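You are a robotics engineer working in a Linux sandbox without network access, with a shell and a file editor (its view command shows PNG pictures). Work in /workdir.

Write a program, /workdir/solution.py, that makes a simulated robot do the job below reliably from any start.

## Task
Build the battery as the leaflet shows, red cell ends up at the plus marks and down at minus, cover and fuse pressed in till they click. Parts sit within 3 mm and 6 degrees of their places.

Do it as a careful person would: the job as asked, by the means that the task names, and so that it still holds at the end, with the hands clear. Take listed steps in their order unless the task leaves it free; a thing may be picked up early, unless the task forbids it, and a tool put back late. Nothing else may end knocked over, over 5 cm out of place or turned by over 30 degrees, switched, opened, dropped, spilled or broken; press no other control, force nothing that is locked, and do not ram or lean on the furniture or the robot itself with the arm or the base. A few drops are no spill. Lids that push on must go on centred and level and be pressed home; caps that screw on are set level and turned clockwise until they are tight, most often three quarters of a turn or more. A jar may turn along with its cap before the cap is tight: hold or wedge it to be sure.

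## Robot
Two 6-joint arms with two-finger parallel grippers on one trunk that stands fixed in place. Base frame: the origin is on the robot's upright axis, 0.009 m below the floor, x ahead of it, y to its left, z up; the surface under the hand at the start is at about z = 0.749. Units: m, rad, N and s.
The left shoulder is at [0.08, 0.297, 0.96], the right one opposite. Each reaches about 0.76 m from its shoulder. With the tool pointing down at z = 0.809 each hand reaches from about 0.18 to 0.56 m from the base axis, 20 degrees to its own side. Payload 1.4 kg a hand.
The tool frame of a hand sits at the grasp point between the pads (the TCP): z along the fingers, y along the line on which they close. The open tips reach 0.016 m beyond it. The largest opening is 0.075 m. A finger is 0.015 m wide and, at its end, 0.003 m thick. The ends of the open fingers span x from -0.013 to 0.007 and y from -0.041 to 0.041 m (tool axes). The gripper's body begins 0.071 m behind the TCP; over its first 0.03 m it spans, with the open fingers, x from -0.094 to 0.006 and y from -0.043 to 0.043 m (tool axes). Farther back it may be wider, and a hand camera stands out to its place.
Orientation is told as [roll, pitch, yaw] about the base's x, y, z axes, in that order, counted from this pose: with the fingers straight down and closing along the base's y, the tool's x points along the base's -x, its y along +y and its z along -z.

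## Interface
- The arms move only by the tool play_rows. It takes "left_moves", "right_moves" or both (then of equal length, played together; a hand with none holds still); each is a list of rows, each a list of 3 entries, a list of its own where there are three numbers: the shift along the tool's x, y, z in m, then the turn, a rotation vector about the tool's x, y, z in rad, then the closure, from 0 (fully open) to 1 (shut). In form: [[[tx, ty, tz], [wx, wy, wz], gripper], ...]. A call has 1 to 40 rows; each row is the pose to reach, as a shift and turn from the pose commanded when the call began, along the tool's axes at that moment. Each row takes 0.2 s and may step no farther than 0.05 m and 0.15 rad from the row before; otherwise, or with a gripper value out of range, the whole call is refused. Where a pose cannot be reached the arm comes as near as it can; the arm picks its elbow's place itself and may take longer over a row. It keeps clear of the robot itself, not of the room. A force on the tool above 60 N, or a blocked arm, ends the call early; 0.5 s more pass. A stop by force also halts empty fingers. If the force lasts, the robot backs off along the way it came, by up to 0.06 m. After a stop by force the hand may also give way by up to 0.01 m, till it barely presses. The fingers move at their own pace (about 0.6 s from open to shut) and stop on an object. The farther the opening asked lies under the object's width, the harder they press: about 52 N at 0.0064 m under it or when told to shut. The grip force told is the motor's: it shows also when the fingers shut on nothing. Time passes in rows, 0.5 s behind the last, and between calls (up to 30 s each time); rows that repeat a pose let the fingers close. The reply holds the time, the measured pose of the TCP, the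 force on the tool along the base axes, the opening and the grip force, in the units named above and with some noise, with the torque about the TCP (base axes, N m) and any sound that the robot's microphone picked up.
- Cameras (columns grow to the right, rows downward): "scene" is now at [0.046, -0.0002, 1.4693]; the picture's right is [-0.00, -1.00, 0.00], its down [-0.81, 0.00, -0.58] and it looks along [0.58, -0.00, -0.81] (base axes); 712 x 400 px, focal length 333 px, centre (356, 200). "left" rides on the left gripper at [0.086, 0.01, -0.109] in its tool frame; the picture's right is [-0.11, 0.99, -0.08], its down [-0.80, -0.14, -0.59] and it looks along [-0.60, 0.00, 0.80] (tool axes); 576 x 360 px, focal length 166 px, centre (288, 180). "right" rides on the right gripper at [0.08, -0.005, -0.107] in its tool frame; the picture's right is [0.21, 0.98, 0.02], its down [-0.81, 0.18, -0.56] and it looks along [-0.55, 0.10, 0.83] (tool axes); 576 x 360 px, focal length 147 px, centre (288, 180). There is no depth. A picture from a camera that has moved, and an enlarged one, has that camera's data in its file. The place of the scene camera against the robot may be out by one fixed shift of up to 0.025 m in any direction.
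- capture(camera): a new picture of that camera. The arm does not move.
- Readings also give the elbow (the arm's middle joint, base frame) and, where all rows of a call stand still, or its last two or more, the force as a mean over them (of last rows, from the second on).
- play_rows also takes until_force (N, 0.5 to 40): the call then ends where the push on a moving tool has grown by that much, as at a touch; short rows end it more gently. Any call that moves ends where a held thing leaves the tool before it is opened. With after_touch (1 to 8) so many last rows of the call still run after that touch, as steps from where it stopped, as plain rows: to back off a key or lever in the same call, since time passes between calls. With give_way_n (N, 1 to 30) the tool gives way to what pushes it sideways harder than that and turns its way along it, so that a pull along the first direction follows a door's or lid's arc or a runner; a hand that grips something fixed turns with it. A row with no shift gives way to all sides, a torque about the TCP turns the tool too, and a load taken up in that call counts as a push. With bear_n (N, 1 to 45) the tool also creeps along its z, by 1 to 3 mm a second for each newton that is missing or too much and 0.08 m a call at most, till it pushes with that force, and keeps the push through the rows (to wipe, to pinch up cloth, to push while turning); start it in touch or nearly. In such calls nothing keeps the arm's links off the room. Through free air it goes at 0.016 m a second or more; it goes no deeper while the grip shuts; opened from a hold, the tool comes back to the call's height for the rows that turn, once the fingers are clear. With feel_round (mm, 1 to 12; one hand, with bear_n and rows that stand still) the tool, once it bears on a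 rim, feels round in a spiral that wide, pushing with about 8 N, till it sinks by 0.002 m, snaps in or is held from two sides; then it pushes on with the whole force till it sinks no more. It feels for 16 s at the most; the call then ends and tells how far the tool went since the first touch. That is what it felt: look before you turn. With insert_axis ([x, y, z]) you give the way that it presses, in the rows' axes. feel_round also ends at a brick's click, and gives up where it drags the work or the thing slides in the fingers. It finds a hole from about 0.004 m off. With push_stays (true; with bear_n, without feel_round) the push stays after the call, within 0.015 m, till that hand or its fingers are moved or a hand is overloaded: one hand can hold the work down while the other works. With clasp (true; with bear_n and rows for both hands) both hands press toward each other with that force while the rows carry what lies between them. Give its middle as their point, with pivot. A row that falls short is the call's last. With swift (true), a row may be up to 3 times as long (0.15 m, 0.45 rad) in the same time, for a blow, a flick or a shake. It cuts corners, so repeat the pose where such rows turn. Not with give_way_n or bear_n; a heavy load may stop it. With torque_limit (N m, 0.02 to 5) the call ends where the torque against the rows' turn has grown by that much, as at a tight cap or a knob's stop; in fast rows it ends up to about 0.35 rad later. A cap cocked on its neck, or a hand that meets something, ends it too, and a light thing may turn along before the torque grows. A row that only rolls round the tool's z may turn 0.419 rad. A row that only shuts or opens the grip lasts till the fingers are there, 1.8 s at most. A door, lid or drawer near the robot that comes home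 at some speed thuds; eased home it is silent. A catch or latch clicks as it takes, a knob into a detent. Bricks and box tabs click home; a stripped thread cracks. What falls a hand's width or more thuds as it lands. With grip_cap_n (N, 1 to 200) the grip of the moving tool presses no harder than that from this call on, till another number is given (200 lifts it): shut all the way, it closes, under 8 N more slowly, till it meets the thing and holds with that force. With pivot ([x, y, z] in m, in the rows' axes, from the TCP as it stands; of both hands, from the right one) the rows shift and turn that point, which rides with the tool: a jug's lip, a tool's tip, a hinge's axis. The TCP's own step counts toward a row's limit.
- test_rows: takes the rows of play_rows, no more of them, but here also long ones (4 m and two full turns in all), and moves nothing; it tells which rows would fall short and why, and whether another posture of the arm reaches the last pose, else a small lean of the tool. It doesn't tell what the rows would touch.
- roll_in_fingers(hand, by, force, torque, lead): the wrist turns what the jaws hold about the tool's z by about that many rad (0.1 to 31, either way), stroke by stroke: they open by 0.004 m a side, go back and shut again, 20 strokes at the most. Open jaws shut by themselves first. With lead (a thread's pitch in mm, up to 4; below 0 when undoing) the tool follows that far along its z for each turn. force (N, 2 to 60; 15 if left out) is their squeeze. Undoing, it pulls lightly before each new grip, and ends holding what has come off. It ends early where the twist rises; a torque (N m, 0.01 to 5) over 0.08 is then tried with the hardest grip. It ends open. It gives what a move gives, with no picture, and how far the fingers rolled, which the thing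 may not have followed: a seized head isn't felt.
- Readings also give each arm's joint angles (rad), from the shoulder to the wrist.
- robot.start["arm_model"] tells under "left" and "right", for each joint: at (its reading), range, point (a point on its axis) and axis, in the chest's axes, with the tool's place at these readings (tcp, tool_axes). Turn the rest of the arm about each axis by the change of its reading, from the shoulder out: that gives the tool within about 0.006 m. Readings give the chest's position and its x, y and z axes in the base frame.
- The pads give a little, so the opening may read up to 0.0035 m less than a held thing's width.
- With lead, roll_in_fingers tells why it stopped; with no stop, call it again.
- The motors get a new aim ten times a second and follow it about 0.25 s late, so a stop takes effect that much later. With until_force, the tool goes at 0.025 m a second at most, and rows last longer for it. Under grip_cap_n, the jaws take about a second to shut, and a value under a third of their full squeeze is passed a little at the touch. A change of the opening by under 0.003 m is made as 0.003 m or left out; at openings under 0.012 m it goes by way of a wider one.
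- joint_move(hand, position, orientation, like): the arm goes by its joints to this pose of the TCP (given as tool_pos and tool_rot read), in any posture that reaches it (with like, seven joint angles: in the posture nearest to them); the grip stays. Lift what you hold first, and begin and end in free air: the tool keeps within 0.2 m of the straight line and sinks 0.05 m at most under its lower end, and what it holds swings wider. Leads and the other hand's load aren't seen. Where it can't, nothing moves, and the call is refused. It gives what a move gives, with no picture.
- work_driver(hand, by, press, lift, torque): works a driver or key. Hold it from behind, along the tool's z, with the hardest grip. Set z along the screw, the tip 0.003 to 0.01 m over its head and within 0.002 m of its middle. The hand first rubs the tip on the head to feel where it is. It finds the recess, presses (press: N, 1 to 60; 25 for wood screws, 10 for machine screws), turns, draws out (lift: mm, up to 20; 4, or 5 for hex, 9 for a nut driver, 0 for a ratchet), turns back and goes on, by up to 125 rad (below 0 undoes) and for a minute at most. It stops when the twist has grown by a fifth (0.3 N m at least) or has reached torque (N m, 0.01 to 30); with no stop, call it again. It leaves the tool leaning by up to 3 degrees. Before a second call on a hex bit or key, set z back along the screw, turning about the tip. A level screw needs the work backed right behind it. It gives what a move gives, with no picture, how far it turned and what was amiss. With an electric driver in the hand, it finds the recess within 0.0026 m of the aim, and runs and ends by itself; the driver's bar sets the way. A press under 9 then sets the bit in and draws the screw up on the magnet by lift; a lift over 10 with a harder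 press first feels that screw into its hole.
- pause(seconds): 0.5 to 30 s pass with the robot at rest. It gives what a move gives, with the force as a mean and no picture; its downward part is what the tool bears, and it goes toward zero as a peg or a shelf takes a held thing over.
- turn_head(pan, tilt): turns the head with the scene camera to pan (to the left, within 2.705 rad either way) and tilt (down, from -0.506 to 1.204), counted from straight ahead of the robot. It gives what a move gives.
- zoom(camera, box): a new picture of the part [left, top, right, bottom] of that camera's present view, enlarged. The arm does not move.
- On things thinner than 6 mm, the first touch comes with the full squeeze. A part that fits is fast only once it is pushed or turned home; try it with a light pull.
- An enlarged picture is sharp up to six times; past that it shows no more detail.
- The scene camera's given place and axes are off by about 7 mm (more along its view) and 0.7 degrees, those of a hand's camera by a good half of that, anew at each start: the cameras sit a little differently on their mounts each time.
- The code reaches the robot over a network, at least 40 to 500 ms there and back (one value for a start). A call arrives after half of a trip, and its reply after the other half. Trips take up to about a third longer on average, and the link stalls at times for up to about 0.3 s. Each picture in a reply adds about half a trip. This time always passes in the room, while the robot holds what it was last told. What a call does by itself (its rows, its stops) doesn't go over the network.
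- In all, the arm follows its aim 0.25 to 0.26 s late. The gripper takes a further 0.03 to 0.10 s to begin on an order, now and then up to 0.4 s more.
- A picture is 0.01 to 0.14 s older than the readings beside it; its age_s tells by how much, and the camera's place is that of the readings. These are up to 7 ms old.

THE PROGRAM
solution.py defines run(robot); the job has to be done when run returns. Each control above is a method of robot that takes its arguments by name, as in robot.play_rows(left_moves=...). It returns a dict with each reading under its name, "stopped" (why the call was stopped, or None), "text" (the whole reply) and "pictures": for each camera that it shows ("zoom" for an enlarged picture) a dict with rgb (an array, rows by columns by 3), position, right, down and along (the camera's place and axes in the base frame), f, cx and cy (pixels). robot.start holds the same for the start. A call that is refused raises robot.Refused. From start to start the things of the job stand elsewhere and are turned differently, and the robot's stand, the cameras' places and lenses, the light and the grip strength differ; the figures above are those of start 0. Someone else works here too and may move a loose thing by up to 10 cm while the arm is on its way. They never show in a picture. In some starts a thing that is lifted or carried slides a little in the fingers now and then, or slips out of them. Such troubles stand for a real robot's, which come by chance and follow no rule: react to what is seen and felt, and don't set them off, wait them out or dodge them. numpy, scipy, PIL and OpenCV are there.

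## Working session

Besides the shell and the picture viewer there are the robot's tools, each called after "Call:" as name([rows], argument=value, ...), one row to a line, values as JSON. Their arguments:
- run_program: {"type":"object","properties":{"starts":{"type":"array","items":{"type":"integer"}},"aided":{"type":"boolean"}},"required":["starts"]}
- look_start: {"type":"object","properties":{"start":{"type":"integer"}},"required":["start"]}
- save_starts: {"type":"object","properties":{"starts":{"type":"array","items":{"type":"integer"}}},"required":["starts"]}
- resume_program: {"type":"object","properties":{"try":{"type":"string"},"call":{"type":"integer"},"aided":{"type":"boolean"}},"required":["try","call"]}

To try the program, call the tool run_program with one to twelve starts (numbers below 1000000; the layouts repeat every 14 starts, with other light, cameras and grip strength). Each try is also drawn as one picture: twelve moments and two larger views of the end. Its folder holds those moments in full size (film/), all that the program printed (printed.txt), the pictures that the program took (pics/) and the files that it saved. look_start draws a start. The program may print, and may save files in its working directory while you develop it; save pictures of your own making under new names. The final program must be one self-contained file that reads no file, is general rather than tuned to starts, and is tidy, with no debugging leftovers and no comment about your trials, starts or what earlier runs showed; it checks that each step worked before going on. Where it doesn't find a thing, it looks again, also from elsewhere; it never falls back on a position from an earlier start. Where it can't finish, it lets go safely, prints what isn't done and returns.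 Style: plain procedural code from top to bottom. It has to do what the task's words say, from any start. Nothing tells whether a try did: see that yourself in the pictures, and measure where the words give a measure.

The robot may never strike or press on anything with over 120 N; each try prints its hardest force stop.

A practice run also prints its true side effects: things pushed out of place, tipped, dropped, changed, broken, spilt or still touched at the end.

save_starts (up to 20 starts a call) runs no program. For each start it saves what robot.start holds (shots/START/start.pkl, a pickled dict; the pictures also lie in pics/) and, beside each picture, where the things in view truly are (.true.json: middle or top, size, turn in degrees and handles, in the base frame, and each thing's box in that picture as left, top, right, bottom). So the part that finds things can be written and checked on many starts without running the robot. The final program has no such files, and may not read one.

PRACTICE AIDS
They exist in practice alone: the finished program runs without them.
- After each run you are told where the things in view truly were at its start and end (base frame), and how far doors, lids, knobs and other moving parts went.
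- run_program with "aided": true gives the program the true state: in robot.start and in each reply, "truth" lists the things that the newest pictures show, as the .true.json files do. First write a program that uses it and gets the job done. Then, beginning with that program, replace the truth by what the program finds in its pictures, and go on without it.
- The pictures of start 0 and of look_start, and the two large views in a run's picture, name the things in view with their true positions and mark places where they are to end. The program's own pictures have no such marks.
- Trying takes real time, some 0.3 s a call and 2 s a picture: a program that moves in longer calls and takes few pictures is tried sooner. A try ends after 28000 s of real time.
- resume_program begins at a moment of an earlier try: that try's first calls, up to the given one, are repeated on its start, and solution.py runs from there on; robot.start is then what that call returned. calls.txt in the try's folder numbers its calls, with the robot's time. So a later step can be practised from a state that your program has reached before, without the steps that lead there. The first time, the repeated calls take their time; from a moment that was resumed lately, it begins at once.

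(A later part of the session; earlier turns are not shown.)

Call:
resume_program(try="058_start228", call=684)

```text
start 228: the program ran to its end; ended at 1639 s after 381 calls; force stops 0; side effects: pack board was pushed out of place; picture: runs/059_start228/film.png
truly, at the start (base frame, m): battery cell middle [0.441, 0.034, 0.783], turned -91.0 degrees; battery cell middle [0.442, 0.149, 0.783], turned 138.0 degrees; battery cell middle [0.426, 0.224, 0.783], turned -42.0 degrees; battery cell middle [0.456, 0.266, 0.783], turned 61.0 degrees; battery cell middle [0.488, 0.039, 0.783], turned 176.0 degrees; battery cell middle [0.487, 0.177, 0.783], turned 145.0 degrees; battery cell middle [0.466, 0.214, 0.783], turned -11.0 degrees; battery cell middle [0.537, 0.102, 0.783], turned 132.0 degrees; battery cell middle [0.535, 0.153, 0.783], turned -78.0 degrees; battery cell middle [0.533, 0.205, 0.783], turned 164.0 degrees; cell spacer middle [0.538, -0.198, 0.767], turned 84.0 degrees; contact board middle [0.623, -0.187, 0.764], turned 102.0 degrees; battery cover middle [0.648, 0.175, 0.777], turned 11.0 degrees; blade fuse middle [0.414, -0.178, 0.74], turned -90.0 degrees; folded blue t-shirt middle [0.549, -0.474, 0.789], turned -87.0 degrees; folded blue t-shirt middle [0.55, -0.473, 0.768], turned -86.0 degrees
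truly, at the end (base frame, m): battery cell middle [0.445, 0.074, 0.788], turned -74.0 degrees; battery cell middle [0.443, 0.096, 0.788], turned 174.0 degrees; battery cell middle [0.423, 0.072, 0.788], turned -29.0 degrees; battery cell middle [0.418, 0.14, 0.788], turned 38.0 degrees; battery cell middle [0.442, 0.119, 0.788], turned 173.0 degrees; battery cell middle [0.419, 0.118, 0.788], turned 128.0 degrees; battery cell middle [0.421, 0.095, 0.788], turned -7.0 degrees; battery cell middle [0.44, 0.142, 0.788], turned 82.0 degrees; battery cell middle [0.447, 0.052, 0.788], turned -119.0 degrees; battery cell middle [0.425, 0.05, 0.788], turned -29.0 degrees; cell spacer middle [0.577, 0.098, 0.761], turned 94.0 degrees; contact board middle [0.57, 0.097, 0.759], turned -86.0 degrees; battery cover middle [0.655, 0.04, 0.765], turned -64.0 degrees; blade fuse middle [0.332, 0.063, 0.753], turned -56.0 degrees; blue t-shirt middle [0.515, 0.494, 0.77], its own corners (two of the hem, then the upper outer ends) [[0.438, 0.48, 0.739], [0.509, 0.494, 0.739], [0.571, 0.399, 0.739], [0.458, 0.564, 0.739]], the middle of its top edge [0.601, 0.471, 0.743], 19% lying open; folded blue t-shirt middle [0.549, -0.474, 0.789], turned -87.0 degrees
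real s 983 cpu 195
```

Call:
resume_program(try="058_start228", call=705)

```text
start 228: the program ran to its end; ended at 1483 s after 256 calls; force stops 0; side effects: pack board was pushed out of place; picture: runs/060_start228/film.png
truly, at the start (base frame, m): battery cell middle [0.441, 0.034, 0.783], turned -91.0 degrees; battery cell middle [0.442, 0.149, 0.783], turned 138.0 degrees; battery cell middle [0.426, 0.224, 0.783], turned -42.0 degrees; battery cell middle [0.456, 0.266, 0.783], turned 61.0 degrees; battery cell middle [0.488, 0.039, 0.783], turned 176.0 degrees; battery cell middle [0.487, 0.177, 0.783], turned 145.0 degrees; battery cell middle [0.466, 0.214, 0.783], turned -11.0 degrees; battery cell middle [0.537, 0.102, 0.783], turned 132.0 degrees; battery cell middle [0.535, 0.153, 0.783], turned -78.0 degrees; battery cell middle [0.533, 0.205, 0.783], turned 164.0 degrees; cell spacer middle [0.538, -0.198, 0.767], turned 84.0 degrees; contact board middle [0.623, -0.187, 0.764], turned 102.0 degrees; battery cover middle [0.648, 0.175, 0.777], turned 11.0 degrees; blade fuse middle [0.414, -0.178, 0.74], turned -90.0 degrees; folded blue t-shirt middle [0.549, -0.474, 0.789], turned -87.0 degrees; folded blue t-shirt middle [0.55, -0.473, 0.768], turned -86.0 degrees
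truly, at the end (base frame, m): battery cell middle [0.363, 0.032, 0.787], turned 35.0 degrees; battery cell middle [0.386, 0.033, 0.787], turned 77.0 degrees; cell spacer middle [0.376, -0.013, 0.823], turned 92.0 degrees; contact board middle [0.377, -0.013, 0.83], turned -88.0 degrees; battery cover middle [0.376, -0.013, 0.808], turned -88.0 degrees; blade fuse middle [0.376, -0.012, 0.851], turned 92.0 degrees; blue t-shirt middle [0.515, 0.491, 0.769], its own corners (two of the hem, then the upper outer ends) [[0.438, 0.48, 0.739], [0.51, 0.494, 0.739], [0.57, 0.392, 0.739], [0.458, 0.564, 0.739]], the middle of its top edge [0.601, 0.471, 0.743], 20% lying open; folded blue t-shirt middle [0.549, -0.474, 0.789], turned -87.0 degrees; folded blue t-shirt middle [0.55, -0.473, 0.768], turned -86.0 degrees; folded blue t-shirt middle [0.554, -0.481, 0.747], turned -89.0 degrees
real s 558 cpu 61
```

```bash
cd /workdir && ls && ls -d */059* 059* 2>/dev/null
```

```text
__pycache__
a.png
all.png
b.png
brief.sh
build.sh
chaos.sh
dev
fits.py
lg.sh
mis.sh
mont.py
mres.py
pics
res.sh
runs
shots
solution.py
src
start0
summ.py
summ2.py
v.py
runs/059_start228
```

```bash
cd /workdir && cat lg.sh mis.sh && ./lg.sh 059_start228 0 200 'trim\|glide'
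```

```text
#!/bin/bash
# lg.sh RUN from to [exclude regex]
awk -F'[][]' -v a=$2 -v b=$3 '$2>=a && $2<=b' /workdir/runs/$1/log.txt | grep -v "${4:-glide\|trim}" | sed 's/  */ /g' | cut -c1-170
#!/bin/bash
for d in /workdir/runs/$1_start*; do echo "== ${d##*/} $(tail -1 $d/log.txt | cut -c1-100)"; grep -h "\] The .*\.$\|lost\|stopped\|TEXT" $d/log.txt | grep -v "heard: snap\|battery is built" | sed 's/  */ /g' | cut -c1-90 | tr '\n' ' ' | cut -c1-900; echo; done
[0] 1036.2
[3] fit cover s37/178 s134/136 l72/183 l219/221 r62/193 r40/167 moved [ 1.2 -1.5 -7.8] [ 0.9 -0.1 -0.6] [-5. 4. -3. 5. 7. 5.]
[3] guesses [-0.25 -0.32 -0.33 -0.37 -0.46 -0.33 -0.3 -0.28]
[3] fit cover s39/184 s134/138 l83/190 l225/229 r60/205 r40/167 moved [ 1.3 -1.6 -8.1] [ 0.8 -0.2 -0.8] [-5. 4. -1. 4. 7. 7.]
[3] The cover is not in its seat.
[4] STATE 12
[9] found cover [ -69. -103. 35.] [-0.01 -0.02 1. ] 408 76 1.5
[12] fit contact board s220/231 s198/267 l125/221 l263/316 r192/217 r95/117 moved [-0.2 -0.1 -0.4] [-0. 1.7 -0.3] [ 1. 10. 5. -10. -4. -1.]
[12] SEATED contact board [-0.2 -0.1 -0.4] [1.7 0. ]
[12] PLAN cover right 2.9 True 0 2 0.054 [ -68. -103. -0.] [ 0. 0. 18.]
[15] fit cover s107/179 s266/323 r180/213 r152/174 moved [-0.1 0.9 0.9] [0.7 0.2 0.1] [-7. 0. 5. -5. -6. -5.]
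[17] at grasp [ 0.4 0. -1.8]
[18] gripped 0.0541 0.0545 [ 0.5 -0.5 -1.7]
[23] slid [ 8. 0. 14.] 11.5
[23] fit cover s46/60 s110/214 l118/145 l208/308 r119/145 r18/37 moved [-1. 6.6 -5.8] [ 5.5 -0.4 -0.3] grip change [ 6.6 -0. 17.3] [ 1. -4. 16. -0. 18. 5.]
[27] slid [ 0. -0. 1.] 0.0
[27] fit cover s87/100 s111/212 l134/169 l218/309 r130/147 r31/49 moved [0.3 0. 0.7] [-0.1 -0.2 0.2] grip change [-0.7 0.2 1.9] [ 0. -11. 21. -2. 19. 0.]
[35] entering [11.1 76.4 -7.2]
[36] The cover did not go in.
[39] slid [-2. -0. 1.] -1.4
[39] fit cover s82/122 s124/238 l138/152 l199/318 r123/148 r33/38 moved [ 0.1 -0.2 1.4] [-0.9 0.4 -0.5] grip change [ 1.2 0.1 -1.6] [ 3. -8. 18. -14. 6. -1.]
[43] slid [-1. -0. 3.] 0.0
[43] fit cover s73/95 s116/221 l145/175 l195/306 r130/152 r49/54 moved [-0.6 0.1 1.4] [-0.2 -0.1 0.1] grip change [-1.1 0.4 2.6] [ -2. -15. 21. -2. 18. -3.]
[53] slid [ 0. -0. 0.] 0.0
[53] fit cover s84/122 s131/237 l203/230 l188/310 r131/153 r12/14 moved [ 1. -0.6 0.2] [-0.3 -0. -0.3] grip change [ 0.2 -0. 0.3] [ -5. -13. 16. 1. 17. -3.]
[63] slid [-1. -0. -0.] 1.4
[63] fit cover s100/134 s88/235 l97/149 l130/318 r117/157 r22/25 moved [ 0.5 -0.5 -1. ] [ 0.9 -0.6 -0.1] grip change [ 0.8 -0.9 0.3] [ -8. -13. 19. 1. 14. -6.]
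[71] The cover did not go in.
[74] slid [ 0. -0. -0.] 0.0
[74] fit cover s74/120 s91/231 l93/112 l137/318 r84/92 r81/125 moved [-0.8 -1.8 0.3] [-0. 1. 0.2] grip change [ 1.3 1. -2.4] [ 0. -10. 19. -11. 6. 0.]
[78] slid [ 0. -0. -0.] -2.9
[78] fit cover s68/96 s82/202 l196/231 l139/298 r150/175 r78/156 moved [ 1.1 -1.7 -1.1] [-0.2 -0.1 -0.5] grip change [-2.2 -0.8 -1. ] [ 4. -7. 19. -8. 5. -4.]
[88] slid [-1. -0. 2.] 0.0
[88] fit cover s68/96 s82/205 l213/231 l142/297 r149/177 r103/184 moved [-0. -1.2 -0.3] [ 0.3 0.4 -0.1] grip change [-0.6 0.3 0.8] [ 4. -8. 17. -9. 6. 2.]
[98] slid [ 0. -0. 1.] 0.0
[98] fit cover s68/96 s84/206 l210/231 l137/298 r145/174 r107/183 moved [ 0.2 -0.7 -0.5] [ 0.3 0.4 -0.3] grip change [ 0. 0. -0.] [ 5. -8. 17. -8. 8. 3.]
[106] The cover did not go in.
[110] slid [ 0. -0. -2.] 0.0
[110] fit cover s130/174 s172/302 l135/162 l150/326 r157/207 r147/193 moved [-0.8 -1.5 0.3] [-0.4 -0.3 -0.1] grip change [ 1.4 -0.7 -2.2] [ -2. 1. 9. -13. -1. -2.]
[115] STATE 12
[118] lost fuse [-101. -24. 2.]
[118] lost cover [ -87. -116. 35.]
[120] found cover [ -90. -114. 39.] [ 0.14 -0.18 -0.97] 240 34 1.43
[120] found fuse [-101. -4. 2.] [-0.84 -0.54 0. ] 64 6 0.39
[123] fit contact board s14/231 s111/275 l18/219 l147/318 r85/219 r25/133 moved [0.8 0.6 1.3] [-2.5 3. 2.7] [-5. 4. 14. -6. 18. 1.]
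[123] guesses [-0.61 -0.61 -0.27 -0.35]
[123] fit contact board s25/231 s112/267 l17/230 l145/311 r87/219 r25/127 moved [ 1.9 1.9 -1.7] [-1.3 1.9 6. ] [ 0. -0. 7. -8. 6. -13.]
[123] STATE 11
[126] lost contact board [ 0. 3. 78.]
[128] found contact board [ 6. 53. 76.] [0.03 0.01 1. ] 391 70 0.15
[128] PLAN contact board left 2.5 True 0 9 0.016 [ 6. 53. 76.] [ 0. 0. 72.]
[131] fit contact board s194/204 s92/288 l201/220 l188/310 moved [-0.4 -0.2 1. ] [-0.2 0.6 0.1] [16. 7. -8. 3. 19. 15.]
[134] at grasp [-0. -0.5 -1.7]
[135] gripped 0.0153 0.0165 [ 0.3 -0.8 -1.5]
[140] slid [1. 0. 1.] -1.4
[140] fit contact board s119/127 s81/236 r180/200 r4/174 l141/151 l178/306 moved [ 2.1 0.3 -3.7] [0.1 0.1 0.2] grip change [-0.5 -0.1 2.3] [26. 7. -7. -1. 35. 22.]
[144] slid [ 1. -0. -1.] 0.0
[144] fit contact board s78/112 s76/199 r178/201 r27/137 l137/151 l171/325 moved [ 1.6 -0.6 -2.3] [0.6 0.1 0.2] grip change [-0.7 0.1 1.1] [33. 7. -8. 4. 46. 33.]
[147] entering [-0.1 -0.9 -0.8]
[148] lowered 2 [ 0.4 -0.1 -6.9] -0.004
[149] lowered 1 [ 0.8 -0.7 -8.2] -0.004
[150] lowered 0 [ 0.5 -0.5 -7.7] -0.004
[151] The contact board did not go in.
[154] slid [ 1. 0. -2.] 0.0
[154] fit contact board s94/108 s76/224 r177/200 r25/180 l138/156 l175/288 moved [ 1.1 -0.7 -2.4] [ 0.1 -1.2 -0.3] grip change [-0.4 -0.1 0.5] [32. 15. -9. -3. 47. 35.]
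[158] slid [ 1. -0. -2.] 0.0
[158] fit contact board s107/123 s78/210 r175/201 r27/155 l132/156 l173/304 moved [ 1.2 -0. -1.3] [ 0.1 -0.2 -0.2] grip change [ 0.2 0. -0.2] [ 31. 17. -11. 5. 53. 38.]
[167] slid [ 1. -0. -1.] 0.0
[167] fit contact board s94/114 s78/214 r176/201 r28/161 l136/156 l165/310 moved [ 1.2 -0.3 -0.2] [ 0.6 -0.4 -0.2] grip change [ 0.1 0. -0.3] [ 32. 18. -16. 8. 51. 37.]
[172] slid [ 2. -0. -3.] 0.0
[172] fit contact board s101/117 s76/211 r179/201 r24/162 l138/156 l176/331 moved [ 2.3 0.1 -4.6] [ 1.2 -1.7 0.1] grip change [ 0.2 -0. -0.3] [ 31. 16. -14. 7. 51. 32.]
[176] entering [0.9 0.5 1.2]
[177] lowered 2 [-2.2 -2.1 -4.5] -0.004
[178] lowered 1 [-2.5 -2.3 -5.6] -0.004
[179] lowered 0 [-3. -3. -4.6] -0.004
[180] The contact board did not go in.
[183] slid [ 1. -0. -1.] 0.0
[183] fit contact board s87/98 s78/229 r169/199 r24/176 l143/156 l175/300 moved [ 1.5 0.1 -1.6] [ 0.5 -1.1 -0. ] grip change [-0. -0. 0.1] [ 28. 18. -13. 0. 45. 30.]
[187] slid [ 1. -0. -1.] 0.0
[187] fit contact board s106/124 s79/208 r179/198 r23/153 l130/156 l172/304 moved [ 1.3 -0.2 -0.8] [ 0.2 -0.4 -0.2] grip change [-0. 0. -0.1] [ 30. 18. -15. 8. 50. 38.]
[191] slid [ 2. -0. -3.] 0.0
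[191] fit contact board s109/121 s77/212 r175/197 r12/154 l143/156 l182/310 moved [ 1.9 -0.1 -4.1] [ 0.9 -1.7 0. ] grip change [ 0.4 -0. -0.5] [ 26. 16. -13. 7. 44. 29.]
[197] slid [ 1. -0. -2.] 0.0
[197] fit contact board s93/115 s81/212 r180/197 r20/160 l142/156 l172/306 moved [ 1.6 -0.1 -3. ] [ 0.6 -0.5 0.1] grip change [-0.2 0.1 0.2] [ 30. 18. -16. 7. 50. 31.]
 [0., 1., 0.],
 [0., 0., 1.]]))), ('cover', ((0, 0, 18.0), array([[1., 0., 0.],
 [0., 1., 0.],
 [0., 0., 1.]]))), ('fuse', ((0, 0, 88.5), array([[1., 0., 0.],
 [0., 1., 0.],
 [0., 0., 1.]])))]
```

```bash
cd /workdir && awk -F'[][]' '$2>=0 && $2<=75' runs/059_start228/log.txt | sed 's/  */ /g' | cut -c1-200; ls runs/059_start228 | head -50; cat runs/059_start228/calls.txt | sed -n 680,760p | cut -c1-200
```

```text
[0] 1036.2
[3] fit cover s37/178 s134/136 l72/183 l219/221 r62/193 r40/167 moved [ 1.2 -1.5 -7.8] [ 0.9 -0.1 -0.6] [-5. 4. -3. 5. 7. 5.]
[3] guesses [-0.25 -0.32 -0.33 -0.37 -0.46 -0.33 -0.3 -0.28]
[3] fit cover s39/184 s134/138 l83/190 l225/229 r60/205 r40/167 moved [ 1.3 -1.6 -8.1] [ 0.8 -0.2 -0.8] [-5. 4. -1. 4. 7. 7.]
[3] The cover is not in its seat.
[4] STATE 12
[9] found cover [ -69. -103. 35.] [-0.01 -0.02 1. ] 408 76 1.5
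[12] fit contact board s220/231 s198/267 l125/221 l263/316 r192/217 r95/117 moved [-0.2 -0.1 -0.4] [-0. 1.7 -0.3] [ 1. 10. 5. -10. -4. -1.]
[12] SEATED contact board [-0.2 -0.1 -0.4] [1.7 0. ]
[12] PLAN cover right 2.9 True 0 2 0.054 [ -68. -103. -0.] [ 0. 0. 18.]
[13] glide right [ 6. -7. 5. -2. 5. 3.] [-1.2 0.7 1. ] [ 1. 1. 1. -1. 1. 1.] [ 0.2 -0.7 0.6] 0.07
[15] fit cover s107/179 s266/323 r180/213 r152/174 moved [-0.1 0.9 0.9] [0.7 0.2 0.1] [-7. 0. 5. -5. -6. -5.]
[16] glide right [ 0. -6. 0. -6. -1. 3.] [1.5 1.6 1.4] [ 1. 1. 1. -1. 0. 1.] [-0.6 -0.7 0.8] 0.07
[16] trim right 1.22 [-4.2 0. -0. ] [ 643.8 441.2 1928.8 734.3 -7.4 -195.1]
[17] glide right [-1. -5. -0. 2. -1. -1.] [0.6 0. 1.7] [0. 1. 0. 0. 0. 0.] [-0.9 -1.5 0.9] 0.07
[17] at grasp [ 0.4 0. -1.8]
[18] gripped 0.0541 0.0545 [ 0.5 -0.5 -1.7]
[19] glide right [-0. 0. 7. -1. 1. 1.] [-1.9 -1.7 -1.4] [ 0. -1. -1. 1. 0. 0.] [-0.8 -0.4 -2.1] 0.0541
[20] glide right [-25. -1. 11. 144. 107. 2.] [ -5.8 -45.8 9.4] [ 1. 1. -1. 1. 1. -1.] [-3. -9.9 0.3] 0.0537
[23] slid [ 8. 0. 14.] 11.5
[23] fit cover s46/60 s110/214 l118/145 l208/308 r119/145 r18/37 moved [-1. 6.6 -5.8] [ 5.5 -0.4 -0.3] grip change [ 6.6 -0. 17.3] [ 1. -4. 16. -0. 18. 5.]
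[24] glide right [-36. -12. 8. 175. 123. -1.] [ -7.4 -56.3 12.3] [-1. -1. 1. -1. -1. -1.] [ 5.1 -5.3 4.9] 0.0537
[27] slid [ 0. -0. 1.] 0.0
[27] fit cover s87/100 s111/212 l134/169 l218/309 r130/147 r31/49 moved [0.3 0. 0.7] [-0.1 -0.2 0.2] grip change [-0.7 0.2 1.9] [ 0. -11. 21. -2. 19. 0.]
[27] trim right 78.96 [-176.3 -191.1 -36.3] [ 751.4 711.8 1082.8 1457.3 45.3 -912. ]
[28] trim right 77.52 [-168.8 -193.9 -28.2] [ 725.2 712.6 1084.4 1452.5 1.2 -945.9]
[29] trim right 76.95 [-164.9 -196.2 -29.2] [ 702.7 712.7 1085.4 1451.7 -36.9 -967.6]
[30] trim right 75.87 [-160.9 -196. -29.4] [ 682.2 712.6 1086.5 1450.6 -74. -989. ]
[31] trim right 74.86 [-155.6 -198.4 -31.5] [ 657.4 712.7 1091.2 1446.9 -115.9 -1014. ]
[32] trim right 74.0 [-151.4 -200.4 -33.3] [ 638.8 711.4 1094.5 1444.3 -147.4 -1033.2]
[33] trim right 73.38 [-146.9 -204.5 -32.8] [ 619.1 710.6 1096. 1443.2 -178.8 -1056.9]
[35] glide right [ -3. -22. -5. 17. 10. -2.] [ 0.3 -3.3 10.2] [0. 1. 0. 0. 0. 0.] [-3.4 -4.3 5.2] 0.0537
[35] entering [11.1 76.4 -7.2]
[36] glide right [-1. -3. 8. 17. 4. -0.] [-4.3 -4.2 0.3] [ 0. 0. -1. 1. 0. 0.] [-1.9 -1.9 -2.2] 0.0537
[36] The cover did not go in.
[39] slid [-2. -0. 1.] -1.4
[39] fit cover s82/122 s124/238 l138/152 l199/318 r123/148 r33/38 moved [ 0.1 -0.2 1.4] [-0.9 0.4 -0.5] grip change [ 1.2 0.1 -1.6] [ 3. -8. 18. -14. 6. -1.]
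[40] glide right [-28. -11. 5. 157. 127. -0.] [ -5.4 -50.7 12.5] [ 1. -1. 1. -1. 1. 1.] [ 3.9 -3.5 3.9] 0.0537
[43] slid [-1. -0. 3.] 0.0
[43] fit cover s73/95 s116/221 l145/175 l195/306 r130/152 r49/54 moved [-0.6 0.1 1.4] [-0.2 -0.1 0.1] grip change [-1.1 0.4 2.6] [ -2. -15. 21. -2. 18. -3.]
[43] trim right 77.4 [-167.6 -195. -31.3] [ 755.3 703.3 1097.6 1435.2 55.9 -909.6]
[44] trim right 76.08 [-161.1 -196.5 -25.6] [ 731.4 701.2 1099.7 1430.7 14.7 -937.9]
[45] trim right 75.32 [-155. -201. -24.1] [ 706.4 698.3 1103.1 1426. -25.5 -963.6]
[46] trim right 74.54 [-150.2 -203.5 -24.1] [ 682.5 693.8 1111. 1419.4 -65.5 -987.7]
[47] trim right 73.68 [-146. -205.2 -27.3] [ 657.7 693.5 1112.1 1419.1 -108.1 -1010.8]
[48] trim right 73.36 [-141.7 -210.1 -26.7] [ 635. 690.8 1119.6 1414.1 -143.9 -1036.9]
[49] trim right 72.71 [-135.9 -215. -31.1] [ 610.6 692.8 1118.3 1415.1 -182.7 -1060.8]
[53] slid [ 0. -0. 0.] 0.0
[53] fit cover s84/122 s131/237 l203/230 l188/310 r131/153 r12/14 moved [ 1. -0.6 0.2] [-0.3 -0. -0.3] grip change [ 0.2 -0. 0.3] [ -5. -13. 16. 1. 17. -3.]
[53] trim right 72.96 [-129.7 -224. -40.6] [ 587.2 694.1 1115.5 1419. -219.8 -1083.2]
[54] trim right 50.75 [ -89.4 -162.8 -35.2] [ 563.6 692.7 1124.6 1373.7 -325.5 -1118.6]
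[55] trim right 47.39 [ -80.3 -157.2 -35.4] [ 548.2 689.2 1137.5 1358.4 -359.7 -1139.2]
[56] trim right 46.68 [ -71.7 -162.8 -31.5] [ 530.7 691.9 1144. 1350.3 -386.3 -1168.2]
[57] trim right 45.86 [ -62.2 -167.2 -27.3] [ 516.6 692.5 1146.1 1343.8 -407.7 -1193.1]
[58] trim right 44.61 [ -51.6 -169.3 -36.8] [ 499.5 689.9 1158.2 1329.3 -437.2 -1208.4]
[59] trim right 40.31 [ -46.7 -155.3 -37.3] [ 481.9 690.3 1159.5 1330.1 -485. -1237.9]
[63] slid [-1. -0. -0.] 1.4
[63] fit cover s100/134 s88/235 l97/149 l130/318 r117/157 r22/25 moved [ 0.5 -0.5 -1. ] [ 0.9 -0.6 -0.1] grip change [ 0.8 -0.9 0.3] [ -8. -13. 19. 1. 14. -6.]
[63] trim right 42.73 [ -37.2 -170.4 -36. ] [ 461.3 692.3 1156.8 1333.3 -513.7 -1276.5]
[64] trim right 8.53 [ 8.6 -31.4 -20.4] [ 452.5 690.2 1161.2 1288.5 -676. -1316.5]
[65] trim right 4.92 [ -3.2 -12.3 3.2] [ 450.4 690.6 1160.4 1303.2 -699.7 -1346. ]
[66] trim right 4.71 [ 3.4 -9.5 -0. ] [ 450.4 690.9 1160.3 1296.9 -702.6 -1342.8]
[67] trim right 4.61 [-3.1 -9.8 0. ] [ 449.5 691.4 1159.6 1303.7 -704. -1346.2]
[68] trim right 6.04 [13.1 -7.9 -0. ] [ 450.1 689.3 1162.7 1285.4 -704.7 -1342.4]
[69] trim right 4.28 [-3.1 -6. 0. ] [ 450.3 688.9 1164. 1300.1 -706.1 -1343.4]
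[71] glide right [-1. 3. 2. 2. 0. -2.] [-0.6 -0.9 -1.7] [ 0. 0. -1. 1. 0. 0.] [-2.1 -0.5 -2.3] 0.0537
[71] The cover did not go in.
[74] slid [ 0. -0. -0.] 0.0
[74] fit cover s74/120 s91/231 l93/112 l137/318 r84/92 r81/125 moved [-0.8 -1.8 0.3] [-0. 1. 0.2] grip change [ 1.3 1. -2.4] [ 0. -10. 19. -11. 6. 0.]
[75] glide right [ 2. -12. -21. 26. 0. 2.] [-1.2 -0.2 10.2] [ 1. -1. 1. -1. 1. 1.] [3.3 2.3 4. ] 0.0537
 [0., 1., 0.],
 [0., 0., 1.]]))), ('cover', ((0, 0, 18.0), array([[1., 0., 0.],
 [0., 1., 0.],
 [0., 0., 1.]]))), ('fuse', ((0, 0, 88.5), array([[1., 0., 0.],
 [0., 1., 0.],
 [0., 0., 1.]])))]
calls.pkl
calls.txt
case003.pkl
case012.pkl
case015.pkl
case023.pkl
case027.pkl
case039.pkl
case043.pkl
case053.pkl
case063.pkl
case074.pkl
case078.pkl
case088.pkl
case098.pkl
case110.pkl
case123.pkl
case131.pkl
case140.pkl
case144.pkl
case154.pkl
case158.pkl
case167.pkl
case172.pkl
case183.pkl
case187.pkl
case191.pkl
case197.pkl
case213.pkl
case224.pkl
case232.pkl
case241.pkl
case245.pkl
case259.pkl
case265.pkl
case268.pkl
case277.pkl
case281.pkl
case290.pkl
case294.pkl
case301.pkl
case306.pkl
case317.pkl
case323.pkl
case326.pkl
case336.pkl
case353.pkl
case361.pkl
film
film.png
680 1034.3 s zoom
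681 1034.4 s zoom
682 1036.0 s zoom
683 1036.1 s zoom
684 1036.2 s zoom
685 1036.3 s zoom
686 1036.4 s zoom
687 1036.5 s zoom
688 1038.7 s zoom
689 1038.8 s zoom
690 1038.9 s zoom
691 1039.0 s zoom
692 1039.1 s zoom
693 1039.2 s zoom
694 1045.4 s zoom
695 1045.5 s zoom
696 1045.6 s zoom
697 1050.8 s play_rows
698 1050.8 s zoom
699 1050.9 s zoom
700 1053.5 s play_rows
701 1055.5 s play_rows
702 1056.9 s play_rows
703 1059.0 s play_rows
704 1064.0 s play_rows
705 1064.0 s zoom
706 1064.1 s zoom
707 1064.2 s zoom
708 1069.1 s play_rows
709 1069.2 s zoom
710 1069.3 s zoom
711 1069.4 s zoom
712 1072.1 s play_rows
713 1073.9 s play_rows
714 1075.7 s play_rows
715 1077.4 s play_rows
716 1079.2 s play_rows
717 1081.0 s play_rows
718 1082.7 s play_rows
719 1085.3 s play_rows
720 1087.3 s play_rows
721 1087.3 s zoom
722 1087.4 s zoom
723 1087.5 s zoom
724 1091.9 s play_rows
725 1092.0 s zoom
726 1092.1 s zoom
727 1092.2 s zoom
728 1095.0 s play_rows
729 1096.7 s play_rows
730 1098.5 s play_rows
731 1100.2 s play_rows
732 1102.0 s play_rows
733 1103.8 s play_rows
734 1105.5 s play_rows
735 1105.6 s zoom
736 1105.7 s zoom
737 1105.8 s zoom
738 1108.6 s play_rows
739 1110.3 s play_rows
740 1112.1 s play_rows
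741 1113.9 s play_rows
742 1115.6 s play_rows
743 1117.4 s play_rows
744 1119.0 s play_rows
745 1119.0 s zoom
746 1119.1 s zoom
747 1119.2 s zoom
748 1121.8 s play_rows
749 1123.2 s play_rows
750 1124.6 s play_rows
751 1126.0 s play_rows
752 1127.3 s play_rows
753 1128.7 s play_rows
754 1130.0 s play_rows
755 1132.0 s play_rows
756 1132.1 s zoom
757 1132.2 s zoom
758 1132.3 s zoom
759 1139.6 s play_rows
760 1139.7 s zoom
```

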